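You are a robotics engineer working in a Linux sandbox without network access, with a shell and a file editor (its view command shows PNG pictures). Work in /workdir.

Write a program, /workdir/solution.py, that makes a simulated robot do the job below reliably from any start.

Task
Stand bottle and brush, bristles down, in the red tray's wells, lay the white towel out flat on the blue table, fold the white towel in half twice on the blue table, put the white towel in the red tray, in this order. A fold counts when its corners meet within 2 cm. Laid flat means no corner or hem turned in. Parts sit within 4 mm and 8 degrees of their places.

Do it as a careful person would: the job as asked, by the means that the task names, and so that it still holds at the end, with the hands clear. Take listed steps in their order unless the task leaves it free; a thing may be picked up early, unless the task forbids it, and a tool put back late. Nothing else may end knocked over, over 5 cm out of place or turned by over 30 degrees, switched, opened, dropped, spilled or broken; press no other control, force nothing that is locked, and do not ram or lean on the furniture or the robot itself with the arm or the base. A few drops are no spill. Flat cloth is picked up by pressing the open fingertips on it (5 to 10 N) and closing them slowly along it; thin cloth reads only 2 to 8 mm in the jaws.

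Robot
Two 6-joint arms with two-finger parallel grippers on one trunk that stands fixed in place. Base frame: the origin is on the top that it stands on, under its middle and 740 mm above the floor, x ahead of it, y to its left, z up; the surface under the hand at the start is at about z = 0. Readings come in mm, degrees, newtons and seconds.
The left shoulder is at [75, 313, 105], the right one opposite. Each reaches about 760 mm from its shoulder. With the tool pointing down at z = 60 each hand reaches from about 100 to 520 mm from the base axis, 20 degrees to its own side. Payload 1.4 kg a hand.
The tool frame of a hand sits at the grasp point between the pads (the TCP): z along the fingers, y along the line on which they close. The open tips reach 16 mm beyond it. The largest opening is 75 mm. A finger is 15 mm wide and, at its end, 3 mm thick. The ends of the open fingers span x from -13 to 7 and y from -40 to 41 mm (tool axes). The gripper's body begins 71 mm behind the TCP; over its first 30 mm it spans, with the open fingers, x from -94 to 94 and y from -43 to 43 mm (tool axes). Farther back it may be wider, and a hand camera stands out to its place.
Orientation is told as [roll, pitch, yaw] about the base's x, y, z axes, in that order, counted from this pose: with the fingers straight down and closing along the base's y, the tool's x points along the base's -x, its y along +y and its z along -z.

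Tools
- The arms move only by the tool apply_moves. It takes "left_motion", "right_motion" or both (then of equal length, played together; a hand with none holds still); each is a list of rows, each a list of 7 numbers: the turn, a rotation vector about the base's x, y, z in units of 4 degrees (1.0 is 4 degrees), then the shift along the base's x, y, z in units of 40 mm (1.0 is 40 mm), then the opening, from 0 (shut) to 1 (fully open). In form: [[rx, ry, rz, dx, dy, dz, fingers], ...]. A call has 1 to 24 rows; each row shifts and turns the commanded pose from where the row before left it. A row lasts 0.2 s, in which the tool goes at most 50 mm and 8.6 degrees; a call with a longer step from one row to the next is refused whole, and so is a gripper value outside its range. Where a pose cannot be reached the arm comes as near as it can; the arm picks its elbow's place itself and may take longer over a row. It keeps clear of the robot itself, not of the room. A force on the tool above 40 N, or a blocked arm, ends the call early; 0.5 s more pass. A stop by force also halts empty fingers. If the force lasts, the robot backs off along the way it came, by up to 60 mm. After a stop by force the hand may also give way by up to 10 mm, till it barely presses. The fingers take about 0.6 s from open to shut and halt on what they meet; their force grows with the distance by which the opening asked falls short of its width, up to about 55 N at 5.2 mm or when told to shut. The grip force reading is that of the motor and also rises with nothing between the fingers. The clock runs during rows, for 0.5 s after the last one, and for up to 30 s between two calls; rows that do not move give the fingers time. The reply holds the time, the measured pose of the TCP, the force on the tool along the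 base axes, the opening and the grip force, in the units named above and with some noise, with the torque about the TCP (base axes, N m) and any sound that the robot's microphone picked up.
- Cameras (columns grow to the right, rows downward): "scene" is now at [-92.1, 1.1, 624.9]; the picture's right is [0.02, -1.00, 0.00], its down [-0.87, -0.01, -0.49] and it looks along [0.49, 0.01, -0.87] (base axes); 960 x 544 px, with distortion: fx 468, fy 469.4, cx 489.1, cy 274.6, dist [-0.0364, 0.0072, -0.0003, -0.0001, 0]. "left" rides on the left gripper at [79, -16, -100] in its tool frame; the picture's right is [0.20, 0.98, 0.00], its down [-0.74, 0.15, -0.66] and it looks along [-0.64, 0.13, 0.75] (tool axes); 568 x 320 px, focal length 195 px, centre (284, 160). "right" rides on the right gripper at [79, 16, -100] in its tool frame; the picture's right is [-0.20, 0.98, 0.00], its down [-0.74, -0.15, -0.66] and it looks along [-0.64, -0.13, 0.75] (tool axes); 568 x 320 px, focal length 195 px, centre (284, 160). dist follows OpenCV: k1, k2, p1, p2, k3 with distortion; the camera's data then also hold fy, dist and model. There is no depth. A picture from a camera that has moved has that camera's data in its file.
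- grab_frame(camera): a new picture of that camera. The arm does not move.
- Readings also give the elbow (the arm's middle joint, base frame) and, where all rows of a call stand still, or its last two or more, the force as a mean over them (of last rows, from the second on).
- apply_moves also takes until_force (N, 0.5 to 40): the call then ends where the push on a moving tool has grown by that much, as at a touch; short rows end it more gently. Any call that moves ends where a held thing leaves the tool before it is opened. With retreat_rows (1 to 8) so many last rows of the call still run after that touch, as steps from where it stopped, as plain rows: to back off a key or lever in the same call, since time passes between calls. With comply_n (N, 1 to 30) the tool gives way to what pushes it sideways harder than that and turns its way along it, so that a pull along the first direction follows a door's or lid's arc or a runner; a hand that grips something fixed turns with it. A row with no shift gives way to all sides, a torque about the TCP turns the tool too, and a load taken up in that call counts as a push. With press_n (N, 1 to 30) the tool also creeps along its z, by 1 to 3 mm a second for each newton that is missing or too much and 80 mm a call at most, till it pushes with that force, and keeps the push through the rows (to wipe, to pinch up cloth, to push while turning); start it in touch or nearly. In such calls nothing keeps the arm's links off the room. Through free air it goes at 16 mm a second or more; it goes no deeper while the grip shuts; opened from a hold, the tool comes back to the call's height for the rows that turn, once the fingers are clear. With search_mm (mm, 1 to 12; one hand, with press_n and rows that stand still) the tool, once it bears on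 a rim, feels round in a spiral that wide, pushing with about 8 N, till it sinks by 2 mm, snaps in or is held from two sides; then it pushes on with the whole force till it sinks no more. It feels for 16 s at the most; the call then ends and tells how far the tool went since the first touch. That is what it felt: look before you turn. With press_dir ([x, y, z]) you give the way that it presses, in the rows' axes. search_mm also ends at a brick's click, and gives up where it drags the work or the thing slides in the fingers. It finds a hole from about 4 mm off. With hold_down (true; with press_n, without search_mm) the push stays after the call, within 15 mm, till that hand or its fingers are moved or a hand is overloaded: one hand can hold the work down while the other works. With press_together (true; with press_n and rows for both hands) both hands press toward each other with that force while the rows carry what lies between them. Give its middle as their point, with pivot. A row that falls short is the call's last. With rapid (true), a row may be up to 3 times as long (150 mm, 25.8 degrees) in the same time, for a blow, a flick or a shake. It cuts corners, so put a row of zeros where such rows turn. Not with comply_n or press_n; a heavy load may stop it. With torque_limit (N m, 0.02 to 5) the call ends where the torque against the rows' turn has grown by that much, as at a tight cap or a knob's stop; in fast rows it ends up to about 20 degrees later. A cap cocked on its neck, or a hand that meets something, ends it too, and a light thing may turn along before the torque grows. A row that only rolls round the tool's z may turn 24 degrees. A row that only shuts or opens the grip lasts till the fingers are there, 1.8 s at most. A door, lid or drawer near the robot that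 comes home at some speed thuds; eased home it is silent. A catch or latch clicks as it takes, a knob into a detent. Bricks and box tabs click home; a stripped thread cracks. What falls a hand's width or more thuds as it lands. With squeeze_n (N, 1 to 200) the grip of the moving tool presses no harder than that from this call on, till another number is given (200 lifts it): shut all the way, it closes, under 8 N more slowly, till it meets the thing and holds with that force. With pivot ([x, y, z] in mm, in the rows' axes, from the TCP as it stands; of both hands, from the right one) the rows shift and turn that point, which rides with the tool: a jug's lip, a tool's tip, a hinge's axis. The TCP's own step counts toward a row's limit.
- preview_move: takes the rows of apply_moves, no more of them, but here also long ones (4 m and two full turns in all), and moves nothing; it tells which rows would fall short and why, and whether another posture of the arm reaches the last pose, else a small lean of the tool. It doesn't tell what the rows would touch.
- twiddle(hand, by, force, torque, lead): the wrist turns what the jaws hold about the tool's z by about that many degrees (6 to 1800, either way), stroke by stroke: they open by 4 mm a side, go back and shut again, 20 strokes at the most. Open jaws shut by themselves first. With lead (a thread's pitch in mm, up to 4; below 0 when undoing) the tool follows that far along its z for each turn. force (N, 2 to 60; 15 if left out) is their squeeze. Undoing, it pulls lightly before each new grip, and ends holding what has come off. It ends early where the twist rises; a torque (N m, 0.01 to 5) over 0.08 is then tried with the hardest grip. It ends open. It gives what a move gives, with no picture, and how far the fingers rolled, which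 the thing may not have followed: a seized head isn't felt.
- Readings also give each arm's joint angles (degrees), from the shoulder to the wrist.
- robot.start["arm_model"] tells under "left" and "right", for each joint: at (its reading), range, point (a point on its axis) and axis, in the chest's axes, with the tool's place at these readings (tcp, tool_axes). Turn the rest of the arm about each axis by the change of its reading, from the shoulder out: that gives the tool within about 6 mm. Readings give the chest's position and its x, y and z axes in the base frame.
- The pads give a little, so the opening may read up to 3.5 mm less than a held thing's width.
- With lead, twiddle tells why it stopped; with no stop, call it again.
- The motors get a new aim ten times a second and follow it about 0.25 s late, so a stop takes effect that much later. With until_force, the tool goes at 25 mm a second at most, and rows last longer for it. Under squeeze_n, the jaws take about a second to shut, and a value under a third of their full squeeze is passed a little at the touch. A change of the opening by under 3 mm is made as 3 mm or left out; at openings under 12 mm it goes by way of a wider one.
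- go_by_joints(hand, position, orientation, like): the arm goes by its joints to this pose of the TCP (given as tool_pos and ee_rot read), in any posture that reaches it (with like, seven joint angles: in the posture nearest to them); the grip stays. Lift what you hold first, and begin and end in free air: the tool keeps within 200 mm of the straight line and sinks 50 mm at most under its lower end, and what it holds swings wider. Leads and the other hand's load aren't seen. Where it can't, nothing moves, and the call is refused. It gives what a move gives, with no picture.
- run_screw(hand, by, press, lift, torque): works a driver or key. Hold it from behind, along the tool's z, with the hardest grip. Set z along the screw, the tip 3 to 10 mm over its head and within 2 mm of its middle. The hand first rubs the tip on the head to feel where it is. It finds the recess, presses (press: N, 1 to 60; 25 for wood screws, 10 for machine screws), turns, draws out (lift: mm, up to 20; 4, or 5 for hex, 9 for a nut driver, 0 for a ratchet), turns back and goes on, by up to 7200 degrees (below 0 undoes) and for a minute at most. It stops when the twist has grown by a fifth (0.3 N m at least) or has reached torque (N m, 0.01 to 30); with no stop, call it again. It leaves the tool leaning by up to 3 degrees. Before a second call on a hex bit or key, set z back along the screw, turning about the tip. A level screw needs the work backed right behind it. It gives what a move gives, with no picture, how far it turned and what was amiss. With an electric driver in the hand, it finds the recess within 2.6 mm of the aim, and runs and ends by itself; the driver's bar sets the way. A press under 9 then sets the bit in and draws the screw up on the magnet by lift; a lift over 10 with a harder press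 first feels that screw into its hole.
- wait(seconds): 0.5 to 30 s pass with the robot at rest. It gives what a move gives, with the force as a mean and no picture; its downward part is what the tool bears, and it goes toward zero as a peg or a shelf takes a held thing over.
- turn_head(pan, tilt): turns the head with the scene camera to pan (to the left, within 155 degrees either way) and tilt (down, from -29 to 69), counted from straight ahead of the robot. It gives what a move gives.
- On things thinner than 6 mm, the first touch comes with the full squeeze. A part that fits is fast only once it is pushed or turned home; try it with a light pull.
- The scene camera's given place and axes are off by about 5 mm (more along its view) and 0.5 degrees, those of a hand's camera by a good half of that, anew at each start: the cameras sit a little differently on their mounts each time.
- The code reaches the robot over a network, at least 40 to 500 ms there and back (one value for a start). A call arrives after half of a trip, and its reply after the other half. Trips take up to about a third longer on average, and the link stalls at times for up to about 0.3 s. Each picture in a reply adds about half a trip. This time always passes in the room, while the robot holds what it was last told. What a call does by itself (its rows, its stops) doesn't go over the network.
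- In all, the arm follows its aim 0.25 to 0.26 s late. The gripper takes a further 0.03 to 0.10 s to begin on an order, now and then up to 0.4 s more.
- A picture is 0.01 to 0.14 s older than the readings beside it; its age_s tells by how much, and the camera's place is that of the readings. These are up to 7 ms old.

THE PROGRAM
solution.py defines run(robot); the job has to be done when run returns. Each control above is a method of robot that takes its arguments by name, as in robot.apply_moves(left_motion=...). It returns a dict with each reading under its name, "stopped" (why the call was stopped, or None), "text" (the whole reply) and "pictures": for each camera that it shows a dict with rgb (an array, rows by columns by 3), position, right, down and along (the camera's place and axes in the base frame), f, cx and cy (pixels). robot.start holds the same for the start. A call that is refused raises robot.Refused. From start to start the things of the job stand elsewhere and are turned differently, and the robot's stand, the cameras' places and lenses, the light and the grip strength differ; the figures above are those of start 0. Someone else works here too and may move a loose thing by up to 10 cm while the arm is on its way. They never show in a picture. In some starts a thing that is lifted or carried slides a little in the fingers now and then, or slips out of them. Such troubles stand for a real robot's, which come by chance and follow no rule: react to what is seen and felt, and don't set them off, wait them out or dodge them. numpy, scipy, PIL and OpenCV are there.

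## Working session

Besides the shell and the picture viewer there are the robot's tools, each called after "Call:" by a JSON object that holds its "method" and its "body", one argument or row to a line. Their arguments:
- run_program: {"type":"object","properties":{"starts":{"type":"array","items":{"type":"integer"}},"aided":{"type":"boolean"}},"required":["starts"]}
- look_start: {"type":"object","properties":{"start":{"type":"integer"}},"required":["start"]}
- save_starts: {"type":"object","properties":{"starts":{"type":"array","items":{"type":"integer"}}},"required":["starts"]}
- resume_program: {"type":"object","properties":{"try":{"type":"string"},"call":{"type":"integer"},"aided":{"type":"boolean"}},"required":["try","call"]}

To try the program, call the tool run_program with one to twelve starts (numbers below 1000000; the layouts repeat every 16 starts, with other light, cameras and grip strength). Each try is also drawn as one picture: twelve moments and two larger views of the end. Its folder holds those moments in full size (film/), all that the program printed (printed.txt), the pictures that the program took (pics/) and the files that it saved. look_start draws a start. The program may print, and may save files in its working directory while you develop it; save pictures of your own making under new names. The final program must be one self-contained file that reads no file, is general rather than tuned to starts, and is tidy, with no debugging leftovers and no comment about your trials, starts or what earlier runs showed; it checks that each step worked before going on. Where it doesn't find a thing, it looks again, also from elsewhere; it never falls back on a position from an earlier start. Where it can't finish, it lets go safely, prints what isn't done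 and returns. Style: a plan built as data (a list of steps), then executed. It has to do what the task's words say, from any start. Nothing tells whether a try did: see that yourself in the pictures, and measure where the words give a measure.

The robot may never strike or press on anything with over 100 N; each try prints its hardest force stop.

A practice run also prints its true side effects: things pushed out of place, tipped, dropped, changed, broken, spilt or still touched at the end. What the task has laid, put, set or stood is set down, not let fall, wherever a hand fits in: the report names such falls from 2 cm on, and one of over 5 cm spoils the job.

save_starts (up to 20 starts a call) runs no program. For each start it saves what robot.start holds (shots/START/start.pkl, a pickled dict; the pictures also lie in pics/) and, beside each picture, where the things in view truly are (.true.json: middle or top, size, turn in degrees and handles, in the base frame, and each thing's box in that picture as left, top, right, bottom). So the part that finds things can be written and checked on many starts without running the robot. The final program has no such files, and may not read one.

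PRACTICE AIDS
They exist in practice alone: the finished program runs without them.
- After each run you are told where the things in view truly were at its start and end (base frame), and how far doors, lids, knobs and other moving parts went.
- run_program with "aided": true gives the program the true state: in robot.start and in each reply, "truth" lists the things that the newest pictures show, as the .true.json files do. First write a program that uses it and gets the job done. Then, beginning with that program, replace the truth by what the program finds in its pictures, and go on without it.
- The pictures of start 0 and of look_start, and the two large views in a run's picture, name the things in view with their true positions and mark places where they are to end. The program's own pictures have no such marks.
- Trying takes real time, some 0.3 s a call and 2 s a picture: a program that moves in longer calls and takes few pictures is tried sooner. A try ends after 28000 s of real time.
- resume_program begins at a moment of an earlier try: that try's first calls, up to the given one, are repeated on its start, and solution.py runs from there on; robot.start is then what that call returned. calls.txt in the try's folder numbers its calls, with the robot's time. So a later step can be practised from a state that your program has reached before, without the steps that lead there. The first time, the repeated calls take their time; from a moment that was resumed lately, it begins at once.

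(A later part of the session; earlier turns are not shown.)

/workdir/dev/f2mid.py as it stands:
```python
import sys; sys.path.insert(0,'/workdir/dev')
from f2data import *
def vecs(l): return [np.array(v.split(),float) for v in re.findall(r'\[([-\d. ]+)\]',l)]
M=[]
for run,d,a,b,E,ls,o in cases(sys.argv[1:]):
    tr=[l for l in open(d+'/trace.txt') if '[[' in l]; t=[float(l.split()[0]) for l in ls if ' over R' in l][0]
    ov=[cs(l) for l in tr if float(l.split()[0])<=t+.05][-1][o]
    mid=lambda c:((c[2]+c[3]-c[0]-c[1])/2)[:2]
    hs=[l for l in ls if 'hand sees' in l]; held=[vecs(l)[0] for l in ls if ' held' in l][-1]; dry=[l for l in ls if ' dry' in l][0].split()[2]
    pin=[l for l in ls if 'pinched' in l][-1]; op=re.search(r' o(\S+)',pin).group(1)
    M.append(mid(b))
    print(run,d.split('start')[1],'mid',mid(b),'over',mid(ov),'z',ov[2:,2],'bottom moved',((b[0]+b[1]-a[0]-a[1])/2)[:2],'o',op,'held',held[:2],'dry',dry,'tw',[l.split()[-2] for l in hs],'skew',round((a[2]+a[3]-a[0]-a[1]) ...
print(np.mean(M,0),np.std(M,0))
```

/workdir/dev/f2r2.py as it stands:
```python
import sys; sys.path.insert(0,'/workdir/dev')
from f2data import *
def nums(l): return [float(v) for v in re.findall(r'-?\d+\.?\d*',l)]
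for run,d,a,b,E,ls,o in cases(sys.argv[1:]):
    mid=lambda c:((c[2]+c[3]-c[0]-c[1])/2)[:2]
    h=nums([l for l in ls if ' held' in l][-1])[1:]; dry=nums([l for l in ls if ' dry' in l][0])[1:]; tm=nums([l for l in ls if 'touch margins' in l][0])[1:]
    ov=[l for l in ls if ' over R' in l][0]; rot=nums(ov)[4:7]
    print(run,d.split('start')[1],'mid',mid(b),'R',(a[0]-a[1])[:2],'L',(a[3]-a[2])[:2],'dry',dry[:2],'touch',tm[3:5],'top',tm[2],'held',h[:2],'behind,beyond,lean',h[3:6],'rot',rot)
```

Call:
{"method": "run_program", "body": {
  "starts": [178,179,176,180,183,188,193,197,198,191,164,200],
  "aided": true
}}

```text
start 178: the program ran to its end; ended at 412 s after 289 calls; force stops 0; side effects: none; picture: runs/083_start178/film.png
truly, at the start (base frame, mm): green spotter bottle middle [456.0, 115.0, 62.0], turned 118.0 degrees; tamping brush middle [476.0, 297.0, 53.0], turned 25.0 degrees; white towel middle [354.0, -200.0, 9.0], its own corners [[397.0, -282.0, 9.0], [503.0, -8.0, 18.0], [198.0, -110.0, 3.0], [258.0, -394.0, 3.0]], 67% lying open; blue table top [265.0, 10.0, 0.0], turned -90.0 degrees; red tray top [265.0, 168.0, 4.0], turned 90.0 degrees; red tray middle [265.0, 200.0, 18.0], turned 90.0 degrees; red carpet disc middle [291.0, -570.0, 24.0], turned 90.0 degrees; blue carpet disc middle [237.0, -570.0, 24.0], turned 90.0 degrees; disc stand middle [210.0, -570.0, 9.0], turned 90.0 degrees; green carpet disc middle [183.0, -570.0, 24.0], turned 90.0 degrees; collecting vial middle [300.0, -665.0, 28.0], turned 90.0 degrees; yellow carpet disc middle [129.0, -570.0, 24.0], turned 90.0 degrees; collecting vial middle [248.0, -665.0, 28.0], turned 90.0 degrees; collecting vial middle [196.0, -665.0, 28.0], turned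 90.0 degrees
truly, at the end (base frame, mm): green spotter bottle middle [219.0, 332.0, 66.0], turned 99.0 degrees; tamping brush middle [311.0, 331.0, 57.0], turned 90.0 degrees; white towel middle [269.0, 180.0, 17.0], its own corners [[345.0, 83.0, 13.0], [348.0, 89.0, 7.0], [346.0, 85.0, 24.0], [343.0, 86.0, 19.0]], 27% lying open; blue table top [265.0, 10.0, 0.0], turned -90.0 degrees; red tray top [265.0, 168.0, 4.0], turned 90.0 degrees; white extractor lid middle [65.0, -745.0, 21.0], turned 90.0 degrees; collecting vial middle [144.0, -665.0, 28.0], turned 90.0 degrees; leaflet middle [-109.0, -870.0, 133.0], turned 90.0 degrees; collecting vial middle [196.0, -665.0, 28.0], turned 90.0 degrees; clear press plate middle [75.0, 830.0, 20.0], turned 90.0 degrees; yellow carpet disc middle [129.0, -570.0, 24.0], turned 90.0 degrees; residue extractor middle [222.0, -860.0, 46.0], turned 90.0 degrees; collecting vial middle [248.0, -665.0, 28.0], turned 90.0 degrees; green carpet disc middle [183.0, -570.0, 24.0], turned 90.0 degrees; plate board middle [165.0, 830.0, 9.0], turned 90.0 degrees; disc stand middle [210.0, -570.0, 9.0], turned 90.0 degrees

start 179: the program ran to its end; ended at 400 s after 285 calls; force stops 0; side effects: none; picture: runs/083_start179/film.png
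truly, at the start (base frame, mm): green spotter bottle middle [426.0, 75.0, 62.0], turned -162.0 degrees; tamping brush middle [414.0, 279.0, 53.0], turned -138.0 degrees; white towel middle [285.0, -236.0, 9.0], its own corners [[341.0, -310.0, 9.0], [401.0, -22.0, 18.0], [116.0, -173.0, 3.0], [222.0, -443.0, 3.0]], 67% lying open; blue table top [265.0, 10.0, 0.0], turned -90.0 degrees; red tray top [265.0, 168.0, 4.0], turned 90.0 degrees; red tray middle [265.0, 200.0, 18.0], turned 90.0 degrees; red carpet disc middle [291.0, -570.0, 24.0], turned 90.0 degrees; blue carpet disc middle [237.0, -570.0, 24.0], turned 90.0 degrees; disc stand middle [210.0, -570.0, 9.0], turned 90.0 degrees; green carpet disc middle [183.0, -570.0, 24.0], turned 90.0 degrees; collecting vial middle [300.0, -665.0, 28.0], turned 90.0 degrees; yellow carpet disc middle [129.0, -570.0, 24.0], turned 90.0 degrees; collecting vial middle [248.0, -665.0, 28.0], turned 90.0 degrees; collecting vial middle [196.0, -665.0, 28.0], turned 90.0 degrees
truly, at the end (base frame, mm): green spotter bottle middle [220.0, 330.0, 66.0], turned -177.0 degrees; tamping brush middle [310.0, 331.0, 57.0], turned -90.0 degrees; white towel middle [256.0, 178.0, 17.0], its own corners [[339.0, 82.0, 12.0], [338.0, 93.0, 7.0], [341.0, 90.0, 23.0], [331.0, 82.0, 17.0]], 28% lying open; blue table top [265.0, 10.0, 0.0], turned -90.0 degrees; red tray top [265.0, 168.0, 4.0], turned 90.0 degrees; white extractor lid middle [65.0, -745.0, 21.0], turned 90.0 degrees; collecting vial middle [144.0, -665.0, 28.0], turned 90.0 degrees; leaflet middle [-109.0, -870.0, 133.0], turned 90.0 degrees; collecting vial middle [196.0, -665.0, 28.0], turned 90.0 degrees; yellow carpet disc middle [129.0, -570.0, 24.0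], turned 90.0 degrees; clear press plate middle [75.0, 830.0, 20.0], turned 90.0 degrees; residue extractor middle [222.0, -860.0, 46.0], turned 90.0 degrees; collecting vial middle [248.0, -665.0, 28.0], turned 90.0 degrees; green carpet disc middle [183.0, -570.0, 24.0], turned 90.0 degrees; plate board middle [165.0, 830.0, 9.0], turned 90.0 degrees; disc stand middle [210.0, -570.0, 9.0], turned 90.0 degrees

start 176: the program ran to its end; ended at 491 s after 263 calls; force stops 0; side effects: none; picture: runs/083_start176/film.png
truly, at the start (base frame, mm): green spotter bottle middle [471.0, 396.0, 62.0], turned 180.0 degrees; tamping brush middle [511.0, 201.0, 53.0], turned -144.0 degrees; white towel middle [343.0, -215.0, 9.0], its own corners [[350.0, -307.0, 9.0], [555.0, -96.0, 18.0], [234.0, -71.0, 3.0], [179.0, -355.0, 3.0]], 67% lying open; blue table top [265.0, 10.0, 0.0], turned -90.0 degrees; red tray top [265.0, 168.0, 4.0], turned 90.0 degrees; red tray middle [265.0, 200.0, 18.0], turned 90.0 degrees; red carpet disc middle [291.0, -570.0, 24.0], turned 90.0 degrees; blue carpet disc middle [237.0, -570.0, 24.0], turned 90.0 degrees; clear press plate middle [255.0, 830.0, 20.0], turned 90.0 degrees; disc stand middle [210.0, -570.0, 9.0], turned 90.0 degrees; clear press plate middle [165.0, 830.0, 20.0], turned 90.0 degrees; green carpet disc middle [183.0, -570.0, 24.0], turned 90.0 degrees; plate board middle [165.0, 830.0, 9.0], turned 90.0 degrees; collecting vial middle [300.0, -665.0, 28.0], turned 90.0 degrees; yellow carpet disc middle [129.0, -570.0, 24.0], turned 90.0 degrees; collecting vial middle [248.0, -665.0, 28.0], turned 90.0 degrees
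truly, at the end (base frame, mm): green spotter bottle middle [221.0, 331.0, 66.0], turned -144.0 degrees; tamping brush middle [310.0, 331.0, 57.0], turned -89.0 degrees; white towel middle [273.0, 176.0, 17.0], its own corners [[355.0, 81.0, 11.0], [354.0, 92.0, 7.0], [354.0, 86.0, 25.0], [357.0, 82.0, 17.0]], 27% lying open; blue table top [265.0, 10.0, 0.0], turned -90.0 degrees; red tray top [265.0, 168.0, 4.0], turned 90.0 degrees; white extractor lid middle [65.0, -745.0, 21.0], turned 90.0 degrees; leaflet middle [-109.0, -870.0, 133.0], turned 90.0 degrees; collecting vial middle [144.0, -665.0, 28.0], turned 90.0 degrees; collecting vial middle [196.0, -665.0, 28.0], turned 90.0 degrees; residue extractor middle [222.0, -860.0, 46.0], turned 90.0 degrees; yellow carpet disc middle [129.0, -570.0, 24.0], turned 90.0 degrees; collecting vial middle [248.0, -665.0, 28.0], turned 90.0 degrees; green carpet disc middle [183.0, -570.0, 24.0], turned 90.0 degrees; disc stand middle [210.0, -570.0, 9.0], turned 90.0 degrees; blue carpet disc middle [237.0, -570.0, 24.0], turned 90.0 degrees; collecting vial middle [300.0, -665.0, 28.0], turned 90.0 degrees

start 180: the program ran to its end; ended at 632 s after 394 calls; force stops 0; side effects: none; picture: runs/083_start180/film.png
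truly, at the start (base frame, mm): green spotter bottle middle [413.0, 335.0, 62.0], turned -110.0 degrees; tamping brush middle [459.0, 2.0, 53.0], turned 8.0 degrees; white towel middle [270.0, -149.0, 9.0], its own corners [[302.0, -236.0, 9.0], [442.0, 22.0, 19.0], [127.0, -39.0, 3.0], [149.0, -328.0, 3.0]], 67% lying open; blue table top [265.0, 10.0, 0.0], turned -90.0 degrees; red tray top [265.0, 168.0, 4.0], turned 90.0 degrees; red tray middle [265.0, 200.0, 18.0], turned 90.0 degrees; red carpet disc middle [291.0, -570.0, 24.0], turned 90.0 degrees; blue carpet disc middle [237.0, -570.0, 24.0], turned 90.0 degrees; disc stand middle [210.0, -570.0, 9.0], turned 90.0 degrees; green carpet disc middle [183.0, -570.0, 24.0], turned 90.0 degrees; clear press plate middle [255.0, 830.0, 20.0], turned 90.0 degrees; clear press plate middle [165.0, 830.0, 20.0], turned 90.0 degrees; plate board middle [165.0, 830.0, 9.0], turned 90.0 degrees; collecting vial middle [300.0, -665.0, 28.0], turned 90.0 degrees; yellow carpet disc middle [129.0, -570.0, 24.0], turned 90.0 degrees; collecting vial middle [248.0, -665.0, 28.0], turned 90.0 degrees
truly, at the end (base frame, mm): green spotter bottle middle [221.0, 331.0, 66.0], turned -70.0 degrees; tamping brush middle [311.0, 330.0, 57.0], turned 90.0 degrees; white towel middle [250.0, 173.0, 17.0], its own corners [[326.0, 73.0, 12.0], [327.0, 80.0, 7.0], [328.0, 83.0, 26.0], [325.0, 76.0, 18.0]], 27% lying open; blue table top [265.0, 10.0, 0.0], turned -90.0 degrees; red tray top [265.0, 168.0, 4.0], turned 90.0 degrees; white extractor lid middle [65.0, -745.0, 21.0], turned 90.0 degrees; leaflet middle [-109.0, -870.0, 133.0], turned 90.0 degrees; collecting vial middle [144.0, -665.0, 28.0], turned 90.0 degrees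; collecting vial middle [196.0, -665.0, 28.0], turned 90.0 degrees; residue extractor middle [222.0, -860.0, 46.0], turned 90.0 degrees; yellow carpet disc middle [129.0, -570.0, 24.0], turned 90.0 degrees; collecting vial middle [248.0, -665.0, 28.0], turned 90.0 degrees; green carpet disc middle [183.0, -570.0, 24.0], turned 90.0 degrees; disc stand middle [210.0, -570.0, 9.0], turned 90.0 degrees; blue carpet disc middle [237.0, -570.0, 24.0], turned 90.0 degrees; collecting vial middle [300.0, -665.0, 28.0], turned 90.0 degrees

start 183: the program ran to its end; ended at 414 s after 271 calls; force stops 0; side effects: none; picture: runs/083_start183/film.png
truly, at the start (base frame, mm): green spotter bottle middle [450.0, 3.0, 62.0], turned 151.0 degrees; tamping brush middle [516.0, 230.0, 53.0], turned -33.0 degrees; white towel middle [265.0, -324.0, 9.0], its own corners [[280.0, -415.0, 9.0], [468.0, -189.0, 18.0], [146.0, -188.0, 3.0], [112.0, -476.0, 3.0]], 67% lying open; blue table top [265.0, -90.0, 0.0], turned -90.0 degrees; red tray top [265.0, 68.0, 4.0], turned 90.0 degrees; red tray middle [265.0, 100.0, 18.0], turned 90.0 degrees; red carpet disc middle [291.0, -670.0, 24.0], turned 90.0 degrees; blue carpet disc middle [237.0, -670.0, 24.0], turned 90.0 degrees; disc stand middle [210.0, -670.0, 9.0], turned 90.0 degrees; green carpet disc middle [183.0, -670.0, 24.0], turned 90.0 degrees
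truly, at the end (base frame, mm): green spotter bottle middle [220.0, 231.0, 66.0], turned 110.0 degrees; tamping brush middle [310.0, 231.0, 57.0], turned -89.0 degrees; white towel middle [260.0, 82.0, 17.0], its own corners [[339.0, -14.0, 11.0], [338.0, -4.0, 7.0], [343.0, -3.0, 26.0], [343.0, -13.0, 17.0]], 27% lying open; blue table top [265.0, -90.0, 0.0], turned -90.0 degrees; red tray top [265.0, 68.0, 4.0], turned 90.0 degrees; clear press plate middle [75.0, 730.0, 20.0], turned 90.0 degrees; white extractor lid middle [65.0, -845.0, 21.0], turned 90.0 degrees; collecting vial middle [144.0, -765.0, 28.0], turned 90.0 degrees; plate board middle [165.0, 730.0, 9.0], turned 90.0 degrees; yellow carpet disc middle [129.0, -670.0, 24.0], turned 90.0 degrees; collecting vial middle [196.0, -765.0, 28.0], turned 90.0 degrees; leaflet middle [-109.0, -970.0, 133.0], turned 90.0 degrees; green carpet disc middle [183.0, -670.0, 24.0], turned 90.0 degrees; clear press plate middle [255.0, 730.0, 20.0], turned 90.0 degrees; collecting vial middle [248.0, -765.0, 28.0], turned 90.0 degrees; disc stand middle [210.0, -670.0, 9.0], turned 90.0 degrees

start 188: the program ran to its end; ended at 505 s after 286 calls; force stops 0; side effects: none; picture: runs/083_start188/film.png
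truly, at the start (base frame, mm): green spotter bottle middle [416.0, 241.0, 62.0], turned -156.0 degrees; tamping brush middle [432.0, 111.0, 53.0], turned -105.0 degrees; white towel middle [322.0, -236.0, 9.0], its own corners [[321.0, -329.0, 9.0], [544.0, -138.0, 18.0], [227.0, -83.0, 3.0], [146.0, -362.0, 3.0]], 67% lying open; blue table top [265.0, 10.0, 0.0], turned -90.0 degrees; red tray top [265.0, 168.0, 4.0], turned 90.0 degrees; red tray middle [265.0, 200.0, 18.0], turned 90.0 degrees; red carpet disc middle [291.0, -570.0, 24.0], turned 90.0 degrees; blue carpet disc middle [237.0, -570.0, 24.0], turned 90.0 degrees; disc stand middle [210.0, -570.0, 9.0], turned 90.0 degrees; green carpet disc middle [183.0, -570.0, 24.0], turned 90.0 degrees; collecting vial middle [300.0, -665.0, 28.0], turned 90.0 degrees; yellow carpet disc middle [129.0, -570.0, 24.0], turned 90.0 degrees; collecting vial middle [248.0, -665.0, 28.0], turned 90.0 degrees; collecting vial middle [196.0, -665.0, 28.0], turned 90.0 degrees
truly, at the end (base frame, mm): green spotter bottle middle [219.0, 331.0, 66.0], turned 167.0 degrees; tamping brush middle [311.0, 331.0, 57.0], turned -90.0 degrees; white towel middle [271.0, 178.0, 17.0], its own corners [[352.0, 82.0, 12.0], [352.0, 89.0, 7.0], [342.0, 84.0, 29.0], [350.0, 83.0, 17.0]], 27% lying open; blue table top [265.0, 10.0, 0.0], turned -90.0 degrees; red tray top [265.0, 168.0, 4.0], turned 90.0 degrees; white extractor lid middle [65.0, -745.0, 21.0], turned 90.0 degrees; leaflet middle [-109.0, -870.0, 133.0], turned 90.0 degrees; collecting vial middle [144.0, -665.0, 28.0], turned 90.0 degrees; collecting vial middle [196.0, -665.0, 28.0], turned 90.0 degrees; residue extractor middle [222.0, -860.0, 46.0],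 turned 90.0 degrees; yellow carpet disc middle [129.0, -570.0, 24.0], turned 90.0 degrees; collecting vial middle [248.0, -665.0, 28.0], turned 90.0 degrees; green carpet disc middle [183.0, -570.0, 24.0], turned 90.0 degrees; disc stand middle [210.0, -570.0, 9.0], turned 90.0 degrees; blue carpet disc middle [237.0, -570.0, 24.0], turned 90.0 degrees; collecting vial middle [300.0, -665.0, 28.0], turned 90.0 degrees

start 193: the program ran to its end; ended at 468 s after 300 calls; force stops 0; side effects: none; picture: runs/083_start193/film.png
truly, at the start (base frame, mm): green spotter bottle middle [452.0, 267.0, 62.0], turned 42.0 degrees; tamping brush middle [479.0, 104.0, 53.0], turned 165.0 degrees; white towel middle [327.0, -183.0, 9.0], its own corners [[318.0, -276.0, 9.0], [557.0, -104.0, 18.0], [245.0, -23.0, 3.0], [141.0, -293.0, 3.0]], 67% lying open; blue table top [265.0, 10.0, 0.0], turned -90.0 degrees; red tray top [265.0, 168.0, 4.0], turned 90.0 degrees; red tray middle [265.0, 200.0, 18.0], turned 90.0 degrees; red carpet disc middle [291.0, -570.0, 24.0], turned 90.0 degrees; blue carpet disc middle [237.0, -570.0, 24.0], turned 90.0 degrees; disc stand middle [210.0, -570.0, 9.0], turned 90.0 degrees; green carpet disc middle [183.0, -570.0, 24.0], turned 90.0 degrees; clear press plate middle [255.0, 830.0, 20.0], turned 90.0 degrees; clear press plate middle [165.0, 830.0, 20.0], turned 90.0 degrees; plate board middle [165.0, 830.0, 9.0], turned 90.0 degrees; collecting vial middle [300.0, -665.0, 28.0], turned 90.0 degrees; yellow carpet disc middle [129.0, -570.0, 24.0], turned 90.0 degrees; collecting vial middle [248.0, -665.0, 28.0], turned 90.0 degrees
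truly, at the end (base frame, mm): green spotter bottle middle [220.0, 331.0, 66.0], turned 0.0 degrees; tamping brush middle [311.0, 332.0, 57.0], turned -90.0 degrees; white towel middle [251.0, 175.0, 17.0], its own corners [[333.0, 81.0, 11.0], [331.0, 89.0, 7.0], [332.0, 88.0, 27.0], [333.0, 82.0, 17.0]], 26% lying open; blue table top [265.0, 10.0, 0.0], turned -90.0 degrees; red tray top [265.0, 168.0, 4.0], turned 90.0 degrees; white extractor lid middle [65.0, -745.0, 21.0], turned 90.0 degrees; leaflet middle [-109.0, -870.0, 133.0], turned 90.0 degrees; collecting vial middle [196.0, -665.0, 28.0], turned 90.0 degrees; residue extractor middle [222.0, -860.0, 46.0], turned 90.0 degrees; yellow carpet disc middle [129.0, -570.0, 24.0], turned 90.0 degrees; collecting vial middle [248.0, -665.0, 28.0], turned 90.0 degrees; green carpet disc middle [183.0, -570.0, 24.0], turned 90.0 degrees; disc stand middle [210.0, -570.0, 9.0], turned 90.0 degrees; blue carpet disc middle [237.0, -570.0, 24.0], turned 90.0 degrees; collecting vial middle [300.0, -665.0, 28.0], turned 90.0 degrees; red carpet disc middle [291.0, -570.0, 24.0], turned 90.0 degrees

start 197: the program ran to its end; ended at 561 s after 368 calls; force stops 0; side effects: none; picture: runs/083_start197/film.png
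truly, at the start (base frame, mm): green spotter bottle middle [493.0, -15.0, 62.0], turned -85.0 degrees; tamping brush middle [527.0, 221.0, 53.0], turned -32.0 degrees; white towel middle [319.0, -284.0, 9.0], its own corners [[321.0, -377.0, 9.0], [538.0, -178.0, 18.0], [219.0, -135.0, 3.0], [147.0, -416.0, 3.0]], 67% lying open; blue table top [265.0, -40.0, 0.0], turned -90.0 degrees; red tray top [265.0, 118.0, 4.0], turned 90.0 degrees; red tray middle [265.0, 150.0, 18.0], turned 90.0 degrees; red carpet disc middle [291.0, -620.0, 24.0], turned 90.0 degrees; blue carpet disc middle [237.0, -620.0, 24.0], turned 90.0 degrees; disc stand middle [210.0, -620.0, 9.0], turned 90.0 degrees; green carpet disc middle [183.0, -620.0, 24.0], turned 90.0 degrees; yellow carpet disc middle [129.0, -620.0, 24.0], turned 90.0 degrees; collecting vial middle [300.0, -715.0, 28.0], turned 90.0 degrees
truly, at the end (base frame, mm): green spotter bottle middle [220.0, 281.0, 66.0], turned -111.0 degrees; tamping brush middle [310.0, 281.0, 57.0], turned -91.0 degrees; white towel middle [268.0, 122.0, 17.0], its own corners [[346.0, 25.0, 16.0], [346.0, 29.0, 7.0], [338.0, 24.0, 28.0], [330.0, 17.0, 16.0]], 27% lying open; blue table top [265.0, -40.0, 0.0], turned -90.0 degrees; red tray top [265.0, 117.0, 4.0], turned 90.0 degrees; white extractor lid middle [65.0, -795.0, 21.0], turned 90.0 degrees; collecting vial middle [144.0, -715.0, 28.0], turned 90.0 degrees; leaflet middle [-109.0, -920.0, 133.0], turned 90.0 degrees; yellow carpet disc middle [129.0, -620.0, 24.0], turned 90.0 degrees; collecting vial middle [196.0, -715.0, 28.0], turned 90.0 degrees; plate board middle [165.0, 780.0, 9.0], turned 90.0 degrees; green carpet disc middle [183.0, -620.0, 24.0],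 turned 90.0 degrees; collecting vial middle [248.0, -715.0, 28.0], turned 90.0 degrees; residue extractor middle [222.0, -910.0, 46.0], turned 90.0 degrees; disc stand middle [210.0, -620.0, 9.0], turned 90.0 degrees; blue carpet disc middle [237.0, -620.0, 24.0], turned 90.0 degrees
fold the towel in half: a hand was stopped while it carried the towel

start 198: the program ran to its end; ended at 407 s after 287 calls; force stops 0; side effects: none; picture: runs/083_start198/film.png
truly, at the start (base frame, mm): green spotter bottle middle [431.0, 157.0, 62.0], turned 112.0 degrees; tamping brush middle [498.0, 232.0, 53.0], turned -131.0 degrees; white towel middle [336.0, -199.0, 9.0], its own corners [[324.0, -291.0, 9.0], [569.0, -129.0, 18.0], [260.0, -36.0, 3.0], [146.0, -302.0, 3.0]], 67% lying open; blue table top [265.0, 10.0, 0.0], turned -90.0 degrees; red tray top [265.0, 168.0, 4.0], turned 90.0 degrees; red tray middle [265.0, 200.0, 18.0], turned 90.0 degrees; red carpet disc middle [291.0, -570.0, 24.0], turned 90.0 degrees; blue carpet disc middle [237.0, -570.0, 24.0], turned 90.0 degrees; disc stand middle [210.0, -570.0, 9.0], turned 90.0 degrees; green carpet disc middle [183.0, -570.0, 24.0], turned 90.0 degrees; collecting vial middle [300.0, -665.0, 28.0], turned 90.0 degrees; yellow carpet disc middle [129.0, -570.0, 24.0], turned 90.0 degrees; collecting vial middle [248.0, -665.0, 28.0], turned 90.0 degrees; collecting vial middle [196.0, -665.0, 28.0], turned 90.0 degrees
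truly, at the end (base frame, mm): green spotter bottle middle [220.0, 331.0, 66.0], turned 87.0 degrees; tamping brush middle [311.0, 331.0, 57.0], turned -90.0 degrees; white towel middle [273.0, 180.0, 16.0], its own corners [[359.0, 88.0, 10.0], [360.0, 103.0, 7.0], [358.0, 96.0, 25.0], [360.0, 96.0, 17.0]], 26% lying open; blue table top [265.0, 10.0, 0.0], turned -90.0 degrees; red tray top [265.0, 168.0, 4.0], turned 90.0 degrees; white extractor lid middle [65.0, -745.0, 21.0], turned 90.0 degrees; leaflet middle [-109.0, -870.0, 133.0], turned 90.0 degrees; collecting vial middle [144.0, -665.0, 28.0], turned 90.0 degrees; collecting vial middle [196.0, -665.0, 28.0], turned 90.0 degrees; residue extractor middle [222.0, -860.0, 46.0], turned 90.0 degrees; yellow carpet disc middle [129.0, -570.0, 24.0], turned 90.0 degrees; collecting vial middle [248.0, -665.0, 28.0], turned 90.0 degrees; green carpet disc middle [183.0, -570.0, 24.0], turned 90.0 degrees; disc stand middle [210.0, -570.0, 9.0], turned 90.0 degrees; blue carpet disc middle [237.0, -570.0, 24.0], turned 90.0 degrees; collecting vial middle [300.0, -665.0, 28.0], turned 90.0 degrees

start 191: the program ran to its end; ended at 468 s after 319 calls; force stops 0; side effects: none; picture: runs/083_start191/film.png
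truly, at the start (base frame, mm): green spotter bottle middle [537.0, 229.0, 62.0], turned -44.0 degrees; tamping brush middle [499.0, 307.0, 53.0], turned 177.0 degrees; white towel middle [246.0, -147.0, 9.0], its own corners [[295.0, -226.0, 9.0], [380.0, 56.0, 18.0], [83.0, -69.0, 3.0], [165.0, -348.0, 3.0]], 67% lying open; blue table top [265.0, 110.0, 0.0], turned -90.0 degrees; red tray top [265.0, 268.0, 4.0], turned 90.0 degrees; red tray middle [265.0, 300.0, 18.0], turned 90.0 degrees; red carpet disc middle [291.0, -470.0, 24.0], turned 90.0 degrees; disc stand middle [210.0, -470.0, 9.0], turned 90.0 degrees; green carpet disc middle [183.0, -470.0, 24.0], turned 90.0 degrees; collecting vial middle [300.0, -565.0, 28.0], turned 90.0 degrees; collecting vial middle [248.0, -565.0, 28.0], turned 90.0 degrees; yellow carpet disc middle [129.0, -470.0, 24.0], turned 90.0 degrees; collecting vial middle [196.0, -565.0, 28.0], turned 90.0 degrees; collecting vial middle [144.0, -565.0, 28.0], turned 90.0 degrees
truly, at the end (base frame, mm): green spotter bottle middle [221.0, 432.0, 66.0], turned -53.0 degrees; tamping brush middle [311.0, 431.0, 57.0], turned -90.0 degrees; white towel middle [268.0, 284.0, 17.0], its own corners [[357.0, 197.0, 12.0], [354.0, 206.0, 7.0], [352.0, 201.0, 28.0], [356.0, 200.0, 18.0]], 26% lying open; blue table top [265.0, 110.0, 0.0], turned -90.0 degrees; red tray top [265.0, 268.0, 4.0], turned 90.0 degrees; leaflet middle [-109.0, -770.0, 133.0], turned 90.0 degrees; white extractor lid middle [65.0, -645.0, 21.0], turned 90.0 degrees; residue extractor middle [222.0, -760.0, 46.0], turned 90.0 degrees; collecting vial middle [144.0, -565.0, 28.0], turned 90.0 degrees; collecting vial middle [196.0, -565.0, 28.0],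 turned 90.0 degrees; collecting vial middle [248.0, -565.0, 28.0], turned 90.0 degrees; yellow carpet disc middle [129.0, -470.0, 24.0], turned 90.0 degrees; green carpet disc middle [183.0, -470.0, 24.0], turned 90.0 degrees; collecting vial middle [300.0, -565.0, 28.0], turned 90.0 degrees; disc stand middle [210.0, -470.0, 9.0], turned 90.0 degrees; blue carpet disc middle [237.0, -470.0, 24.0], turned 90.0 degrees
put the towel in the tray: no hand fits between the towel and the wells
put the towel in the tray: no hand fits between the towel and the wells
Not done: put the towel in the tray

start 164: the program ran to its end; ended at 513 s after 358 calls; force stops 0; side effects: none; picture: runs/083_start164/film.png
truly, at the start (base frame, mm): green spotter bottle middle [413.0, 335.0, 62.0], turned -110.0 degrees; tamping brush middle [459.0, 2.0, 53.0], turned 8.0 degrees; white towel middle [270.0, -149.0, 9.0], its own corners [[302.0, -236.0, 9.0], [442.0, 22.0, 19.0], [127.0, -39.0, 3.0], [149.0, -328.0, 3.0]], 67% lying open; blue table top [265.0, 10.0, 0.0], turned -90.0 degrees; red tray top [265.0, 168.0, 4.0], turned 90.0 degrees; red tray middle [265.0, 200.0, 18.0], turned 90.0 degrees; red carpet disc middle [291.0, -570.0, 24.0], turned 90.0 degrees; blue carpet disc middle [237.0, -570.0, 24.0], turned 90.0 degrees; disc stand middle [210.0, -570.0, 9.0], turned 90.0 degrees; green carpet disc middle [183.0, -570.0, 24.0], turned 90.0 degrees; clear press plate middle [255.0, 830.0, 20.0], turned 90.0 degrees; clear press plate middle [165.0, 830.0, 20.0], turned 90.0 degrees; plate board middle [165.0, 830.0, 9.0], turned 90.0 degrees; collecting vial middle [300.0, -665.0, 28.0], turned 90.0 degrees; yellow carpet disc middle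 [129.0, -570.0, 24.0], turned 90.0 degrees; collecting vial middle [248.0, -665.0, 28.0], turned 90.0 degrees
truly, at the end (base frame, mm): green spotter bottle middle [221.0, 332.0, 66.0], turned -72.0 degrees; tamping brush middle [311.0, 331.0, 57.0], turned 90.0 degrees; white towel middle [257.0, 175.0, 17.0], its own corners [[334.0, 77.0, 8.0], [325.0, 69.0, 13.0], [333.0, 81.0, 18.0], [337.0, 90.0, 22.0]], 26% lying open; blue table top [265.0, 10.0, 0.0], turned -90.0 degrees; red tray top [265.0, 168.0, 4.0], turned 90.0 degrees; white extractor lid middle [65.0, -745.0, 21.0], turned 90.0 degrees; leaflet middle [-109.0, -870.0, 133.0], turned 90.0 degrees; collecting vial middle [144.0, -665.0, 28.0], turned 90.0 degrees; collecting vial middle [196.0, -665.0, 28.0], turned 90.0 degrees; clear press plate middle [75.0, 830.0, 20.0], turned 90.0 degrees; yellow carpet disc middle [129.0, -570.0, 24.0], turned 90.0 degrees; residue extractor middle [222.0, -860.0, 46.0], turned 90.0 degrees; plate board middle [165.0, 830.0, 9.0], turned 90.0 degrees; collecting vial middle [248.0, -665.0, 28.0], turned 90.0 degrees; green carpet disc middle [183.0, -570.0, 24.0], turned 90.0 degrees; disc stand middle [210.0, -570.0, 9.0], turned 90.0 degrees
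stand the bottle in its well: the bottle is not in the fingers

start 200: the program ran to its end; ended at 855 s after 640 calls; force stops 0; side effects: none; picture: runs/083_start200/film.png
truly, at the start (base frame, mm): green spotter bottle middle [464.0, 70.0, 62.0], turned -161.0 degrees; tamping brush middle [482.0, 248.0, 53.0], turned 1.0 degrees; white towel middle [281.0, -312.0, 9.0], its own corners [[329.0, -391.0, 9.0], [418.0, -111.0, 18.0], [119.0, -232.0, 3.0], [197.0, -511.0, 3.0]], 66% lying open; blue table top [265.0, -90.0, 0.0], turned -90.0 degrees; red tray top [265.0, 68.0, 4.0], turned 90.0 degrees; red tray middle [265.0, 100.0, 18.0], turned 90.0 degrees; red carpet disc middle [291.0, -670.0, 24.0], turned 90.0 degrees; blue carpet disc middle [237.0, -670.0, 24.0], turned 90.0 degrees; disc stand middle [210.0, -670.0, 9.0], turned 90.0 degrees; green carpet disc middle [183.0, -670.0, 24.0], turned 90.0 degrees
truly, at the end (base frame, mm): green spotter bottle middle [220.0, 231.0, 66.0], turned -123.0 degrees; tamping brush middle [311.0, 231.0, 57.0], turned 91.0 degrees; white towel middle [426.0, -299.0, 3.0], its own corners [[536.0, -535.0, 5.0], [245.0, -480.0, 4.0], [366.0, -97.0, 3.0], [614.0, -131.0, -5.0]], 99% lying open; blue table top [265.0, -90.0, 0.0], turned -90.0 degrees; red tray top [265.0, 67.0, 4.0], turned 90.0 degrees; collecting vial middle [144.0, -765.0, 28.0], turned 90.0 degrees; clear press plate middle [75.0, 730.0, 20.0], turned 90.0 degrees; white extractor lid middle [65.0, -845.0, 21.0], turned 90.0 degrees; collecting vial middle [196.0, -765.0, 28.0], turned 90.0 degrees; green carpet disc middle [183.0, -670.0, 24.0], turned 90.0 degrees; plate board middle [165.0, 730.0, 9.0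], turned 90.0 degrees; disc stand middle [210.0, -670.0, 9.0], turned 90.0 degrees; collecting vial middle [248.0, -765.0, 28.0], turned 90.0 degrees; blue carpet disc middle [237.0, -670.0, 24.0], turned 90.0 degrees; leaflet middle [-109.0, -970.0, 133.0], turned 90.0 degrees; clear press plate middle [255.0, 730.0, 20.0], turned 90.0 degrees
stand the bottle in its well: the bottle is not in the fingers
lay the towel out flat: the fingers have taken too little of the towel
lay the towel out flat: the fingers have taken too little of the towel
lay the towel out flat: the fingers have taken too little of the towel
lay the towel out flat: the fingers have taken too little of the towel
lay the towel out flat: the fingers have taken too little of the towel
lay the towel out flat: the fingers have taken too little of the towel
lay the towel out flat: the fingers have taken too little of the towel
lay the towel out flat: the fingers have taken too little of the towel
lay the towel out flat: the fingers have taken too little of the towel
lay the towel out flat: the fingers have taken too little of the towel
Not done: lay the towel out flat; fold the towel in half; draw the folded towel in line with the tray; fold the towel in half again; put the towel in the tray
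```

```bash
cd /workdir && grep -vE " straddle | seat | tray fit|in well|corner (left|right)|still there" runs/083_start200/notes.txt | awk '/flatten_towel/{f=1} f' | cut -c1-190 | head -64
```

```text
 121.3 STEP flatten_towel
 121.3 look 020 scene  [[329, -391, 9], [418, -111, 18], [119, -232, 3], [197, -511, 3]] top 42.0 open 0.66
 129.1 look 021 scene  [[329, -391, 9], [418, -111, 18], [119, -232, 3], [197, -511, 3]] top 42.0 open 0.66
 129.1 look 022 right  [[329, -391, 9], [418, -111, 18], [119, -232, 3], [197, -511, 3]] top 42.0 open 0.66
 129.1 hand sees right [ 414.  -113.5    0. ] [20.2  2.6  0. ] -4 0.97
 135.0 pressed R [385.8, -125.9, 21.5] [-9.7, -1.2, 13.2] F[1.2, 2.0, 7.5] o49.8 g0.0 
 135.0 look 023 right  [[329, -391, 9], [422, -112, 12], [119, -232, 3], [197, -511, 3]] top 42.0 open 0.67
 142.3 pinched R [390.4, -149.5, 31.8] [-10.2, -0.5, 13.0] F[-1.8, -1.2, -1.1] o2.4 g51.6 
 150.4 look 024 scene  [[450, -351, 9], [580, -384, 42], [227, -173, 20], [209, -388, 3]] top 50.0 open 0.58
 160.7 look 025 left  [[450, -351, 9], [579, -384, 42], [227, -173, 20], [209, -388, 3]] top 51.0 open 0.58
 160.7 hand sees left [ 241.3 -142.     0. ] [ 9. -4.  0.] -2 0.99
 165.2 pressed L [257.8, -157.2, 28.0] [-16.4, -5.9, -17.3] F[1.8, -2.9, 7.4] o49.5 g0.1 
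 165.2 look 026 left  [[450, -351, 9], [579, -385, 43], [227, -171, 12], [209, -388, 3]] top 51.0 open 0.58
 172.7 pinched L [253.2, -177.3, 38.4] [-16.4, -5.7, -17.6] F[-2.8, 6.9, -1.8] o4.5 g55.1 
 186.2 laid L [451.4, -127.9, 43.9] [22.3, -22.0, -95.7] F[-1.3, 0.8, -0.2] o4.5 g54.9 R [506.1, -493.4, 44.2] [5.7, -2.6, -91.0] F[-7.3, 4.9, -2.3] o2.4 g51.4 
 194.3 CHECK lay the towel out flat
 202.3 look 027 scene  [[222, -494, 3], [519, -515, 3], [542, -99, 3], [303, -97, 3]] top 30.0 open 0.94
 202.3 flat [393.7 407.2] [233.4 293.4] False 0.883
 202.3 STEP flatten_towel
 202.3 look 028 scene  [[222, -494, 3], [519, -515, 3], [542, -99, 3], [303, -97, 3]] top 30.0 open 0.94
 212.5 look 029 scene  [[222, -494, 3], [519, -515, 3], [542, -99, 3], [303, -97, 3]] top 30.0 open 0.94
 212.5 look 030 left  [[222, -494, 3], [519, -515, 3], [542, -99, 3], [303, -97, 3]] top 30.0 open 0.94
 212.5 hand sees left [285.8 -99.3   0. ] [11. -5.  0.] 0 0.99
 220.5 pressed L [300.6, -116.3, 26.9] [13.6, -7.5, -94.1] F[0.8, -2.5, 7.2] o42.3 g0.2 
 220.5 look 031 left  [[222, -494, 3], [519, -515, 3], [542, -99, 3], [303, -97, 3]] top 30.0 open 0.94
 226.2 pinched L [318.3, -116.9, 30.2] [13.7, -7.1, -94.3] F[-2.8, 6.2, -0.5] o0.0 g3.1 
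 235.2 look 032 scene  [[221, -492, 3], [519, -515, 3], [543, -99, 3], [308, -93, 3]] top 31.0 open 0.94
 235.2 look 033 left  [[221, -492, 3], [519, -515, 3], [543, -99, 3], [308, -93, 3]] top 31.0 open 0.94
 235.2 hand sees left [285.8 -99.3   0. ] [17. -2.  0.] 0 0.99
 240.7 pressed L [309.6, -113.6, 27.4] [14.0, -6.1, -93.8] F[1.8, -4.6, 6.8] o49.8 g0.1 
 240.7 look 034 left  [[221, -492, 3], [519, -515, 3], [543, -99, 3], [308, -93, 3]] top 31.0 open 0.94
 247.4 pinched L [331.3, -112.5, 30.0] [13.5, -5.5, -93.8] F[-2.1, 4.3, -0.7] o0.0 g21.0 
 247.4 trouble L [331.3, -112.5, 30.0] [13.5, -5.5, -93.8] F[-2.1, 4.3, -0.7] o0.0 g21.0 R [29.9, -758.5, 197.2] [1.3, -25.4, -94.3] F[-0.2, 0.9, -0.8] o45.3 g0.1 
 252.0 CHECK lay the towel out flat
 259.9 look 035 scene  [[219, -486, 3], [517, -516, 3], [544, -99, 3], [314, -90, 3]] top 31.0 open 0.93
 259.9 flat [398.7 407.2] [227.1 292.7] False 0.879
 259.9 STEP flatten_towel
 259.9 look 036 scene  [[219, -486, 3], [517, -516, 3], [544, -99, 3], [314, -90, 3]] top 31.0 open 0.93
 269.4 look 037 scene  [[219, -486, 3], [517, -516, 3], [544, -99, 3], [314, -90, 3]] top 31.0 open 0.93
 269.4 look 038 left  [[219, -486, 3], [517, -516, 3], [544, -99, 3], [314, -90, 3]] top 31.0 open 0.93
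 269.4 hand sees left [298.8 -91.2   0. ] [10. -4.  0.] 2 0.99
 277.1 pressed L [311.6, -108.1, 26.0] [12.9, -6.1, -94.3] F[1.1, -4.0, 6.2] o42.0 g0.0 
 277.1 look 039 left  [[219, -486, 3], [517, -516, 3], [544, -99, 3], [314, -90, 3]] top 31.0 open 0.93
 282.9 pinched L [330.0, -108.0, 28.2] [12.9, -6.0, -94.1] F[-3.5, 6.0, -1.4] o0.0 g12.3 
 293.0 look 040 scene  [[219, -485, 3], [516, -517, 3], [545, -99, 3], [310, -87, 3]] top 31.0 open 0.94
 293.0 look 041 left  [[219, -485, 3], [516, -517, 3], [545, -99, 3], [310, -87, 3]] top 31.0 open 0.94
 293.0 hand sees left [298.8 -91.2   0. ] [ 8.  -0.7  0. ] 2 0.99
 298.4 pressed L [313.3, -106.1, 27.2] [13.9, -5.9, -93.9] F[0.5, -4.2, 7.4] o49.8 g0.1 
 298.4 look 042 left  [[219, -485, 3], [516, -517, 3], [545, -99, 3], [310, -87, 3]] top 31.0 open 0.94
 305.2 pinched L [333.5, -108.5, 32.3] [13.8, -5.8, -93.8] F[-2.9, 5.4, -2.3] o0.0 g28.2 
 305.2 trouble L [333.5, -108.5, 32.3] [13.8, -5.8, -93.8] F[-2.9, 5.4, -2.3] o0.0 g28.2 R [29.3, -758.4, 198.0] [1.3, -25.5, -94.2] F[0.1, 0.7, -0.6] o45.3 g0.0 
 309.3 CHECK lay the towel out flat
 317.4 look 043 scene  [[218, -483, 3], [515, -517, 3], [546, -99, 3], [320, -84, 4]] top 31.0 open 0.93
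 317.4 flat [401.7 407.9] [224.9 292.9] False 0.88
 317.4 STEP flatten_towel
 317.4 look 044 scene  [[218, -483, 3], [515, -517, 3], [546, -99, 3], [320, -84, 4]] top 31.0 open 0.93
 327.8 look 045 scene  [[218, -483, 3], [515, -517, 3], [546, -99, 3], [320, -84, 4]] top 31.0 open 0.93
 327.8 look 046 left  [[218, -483, 3], [515, -517, 3], [546, -99, 3], [320, -84, 4]] top 31.0 open 0.93
 327.8 hand sees left [304.7 -86.4   0. ] [12. -3.  0.] 0 0.99
 335.4 pressed L [318.4, -105.6, 26.5] [14.2, -6.8, -97.1] F[0.6, -3.2, 6.5] o42.0 g0.1 
 335.4 look 047 left  [[218, -483, 3], [515, -517, 3], [546, -99, 3], [320, -85, 3]] top 31.0 open 0.93
 341.9 pinched L [336.7, -105.4, 32.3] [14.1, -6.1, -96.8] F[-2.7, 4.3, -1.1] o0.0 g41.8 
 349.1 look 048 scene  [[216, -479, 3], [513, -518, 3], [547, -98, 3], [320, -81, 4]] top 31.0 open 0.94
 349.1 look 049 left  [[216, -479, 3], [513, -518, 3], [547, -98, 3], [320, -81, 4]] top 31.0 open 0.94
```

```bash
cd /workdir && python3 dev/f2r2.py 083; python3 dev/f2mid.py 083 | tail -1; grep -E "in tray|more|stowed" runs/083_start191/notes.txt | cut -c1-200; grep -h "in tray" runs/083_start*/notes.txt runs/080_start*/notes.txt | cut -c8-100
```

```text
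083 164 mid [-0.5  0. ] R [5. 3.] L [1. 7.] dry [28.0, 65.5] touch [65.0, 27.0] top 12.4 held [-5.5, -20.5] behind,beyond,lean [79.5, 6.0, 0.0] rot [38.2, 1.6, -6.3]
083 176 mid [-1.  -5.5] R [-1.  6.] L [-4. 11.] dry [27.5, 69.5] touch [71.5, 27.0] top 14.3 held [-4.4, -19.1] behind,beyond,lean [78.5, 7.0, 0.0] rot [39.2, 4.6, -8.3]
083 178 mid [-3.5 -2.5] R [1. 4.] L [ 2. 12.] dry [24.0, 63.5] touch [61.5, 25.5] top 9.8 held [-2.6, -21.0] behind,beyond,lean [74.0, 8.5, 0.0] rot [38.9, 3.8, -7.6]
083 179 mid [-9.5 -4.5] R [-1.  7.] L [8. 9.] dry [19.5, 64.5] touch [63.5, 19.5] top 8.4 held [-4.7, -16.9] behind,beyond,lean [78.0, 5.5, 0.0] rot [39.7, 5.6, -7.9]
083 180 mid [-4. -4.] R [0. 5.] L [ 2. 11.] dry [25.5, 67.0] touch [65.0, 27.5] top 12.4 held [-2.4, -20.7] behind,beyond,lean [76.5, 7.5, 0.0] rot [38.7, 3.8, -9.0]
083 183 mid [-0.5  0. ] R [-3.  6.] L [-3. 10.] dry [25.5, 69.0] touch [67.5, 29.0] top 15.5 held [-5.4, -19.3] behind,beyond,lean [80.5, 6.0, 0.0] rot [30.4, -4.3, -10.0]
083 188 mid [-8. -4.] R [-1.  0.] L [-7. 16.] dry [31.0, 72.5] touch [72.5, 30.5] top 16.7 held [-4.8, -19.0] behind,beyond,lean [77.0, 9.0, 0.0] rot [38.5, 3.2, -8.4]
083 191 mid [-1.5 -1.5] R [-4.  4.] L [-1.  8.] dry [20.5, 63.5] touch [63.0, 22.0] top 10.0 held [0.6, -18.8] behind,beyond,lean [82.5, 8.5, 15.392124723534707] rot [42.6, -2.8, -20.0]
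083 193 mid [-6. -4.] R [-2.  4.] L [-1. 15.] dry [23.0, 67.0] touch [65.5, 24.5] top 10.9 held [-3.9, -18.5] behind,beyond,lean [80.0, 6.0, 0.0] rot [39.2, 5.0, -9.0]
083 197 mid [-14.   -6.5] R [0. 4.] L [ 7. 11.] dry [28.0, 64.0] touch [63.0, 30.5] top 14.4 held [-3.8, -18.0] behind,beyond,lean [75.0, 9.5, 0.0] rot [34.7, -0.8, -9.7]
083 198 mid [-6. -3.] R [ 4. 10.] L [-5. 18.] dry [28.0, 65.5] touch [67.0, 27.5] top 16.3 held [-4.6, -19.5] behind,beyond,lean [77.5, 5.5, 0.0] rot [39.1, 5.4, -9.8]
[-5.  -3.2] [4.1 2. ]
 456.3 more 16.0
 457.7 more 16.0
 458.8 stowed L [279.7, 365.5, 46.1] [9.5, 0.0, -0.1] F[2.4, -0.4, 1.2] o7.4 g39.9 
 466.0 in tray [ -78.3 -128.     5. ] [103.  112.3   5. ]
 466.0 in tray [ -78.4 -128.     5. ] [102.9 113.2   5. ]
 466.0 in tray [ -78.4 -128.     5. ] [102.9 113.2   5. ]
in tray [ -78.  -128.1    5. ] [85.8 90.9  5. ]
in tray [ -62.7 -136.9    5. ] [103.9 100.6   5. ]
in tray [ -64.5 -130.7    5. ] [102.1 101.8   5. ]
in tray [ -79.4 -132.7    5. ] [87.3 96.7  5. ]
in tray [ -80.9 -137.2    5. ] [77.8 93.3  5. ]
in tray [ -77.6 -134.4    5. ] [ 95.5 100.4   5. ]
in tray [ -65.6 -132.7    5. ] [91.8 96.7  5. ]
in tray [ -78.3 -128.     5. ] [103.  112.3   5. ]
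in tray [ -78.4 -128.     5. ] [102.9 113.2   5. ]
in tray [ -78.4 -128.     5. ] [102.9 113.2   5. ]
in tray [ -79.9 -137.1    5. ] [86.6 95.6  5. ]
in tray [ -60.1 -135.9    5. ] [100.9  85.7   5. ]
in tray [ -71.6 -135.5    5. ] [106.9 106.8   5. ]
in tray [ -64.9 -117.3    5. ] [93.2 99.   5. ]
in tray [ -74.5 -138.3    5. ] [97.6 93.8  5. ]
in tray [ -82.  -141.7    5. ] [92.9 93.8  5. ]
in tray [ -76.8 -133.4    5. ] [ 92.5 104.9   5. ]
in tray [ -63.2 -128.1    5. ] [106.  100.1   5. ]
in tray [ -80.3 -131.     5. ] [ 97.8 103.9   5. ]
in tray [ -66.7 -140.     5. ] [100.4  91.7   5. ]
in tray [ -72.  -139.3    5. ] [108.7 100.6   5. ]
in tray [ -71.5 -130.9    5. ] [88.5 94.1  5. ]
in tray [ -70.6 -122.4    5. ] [106.6 111.8   5. ]
```

```bash
cd /workdir && python3 - <<'P'
import cv2,numpy as np
d='runs/083_start200/'
R=lambda n:cv2.imread(d+n+'.png')
a=cv2.resize(R('027_scene')[110:390,480:900],(568,378)); b=cv2.resize(R('024_scene')[110:390,480:900],(568,378))
row=lambda l:np.hstack(l)
cv2.imwrite('/tmp/a.png',np.vstack([row([b,a]),row([R('030_left'),R('031_left')]),row([R('025_left'),R('026_left')])]))
P
grep -E " flat |STEP" runs/083_start200/notes.txt | tail -16 | grep flat | grep -v STEP | cut -c1-100
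```

```text
 428.2 flat [400.4 411. ] [227.8 291.9] False 0.885
 484.6 flat [402.2 411. ] [225.3 292.6] False 0.884
 542.5 flat [401.1 410.3] [228.6 291.6] False 0.885
 599.0 flat [401.  411.9] [231.8 291.3] False 0.887
 654.7 flat [404.6 411.3] [233.6 290.4] False 0.893
 709.2 flat [403.1 411.7] [225.  291.6] False 0.885
 767.3 flat [402.4 409.4] [234.4 291.3] False 0.891
 853.9 flat [408.9 402.5] [238.5 291. ] False 0.938
```

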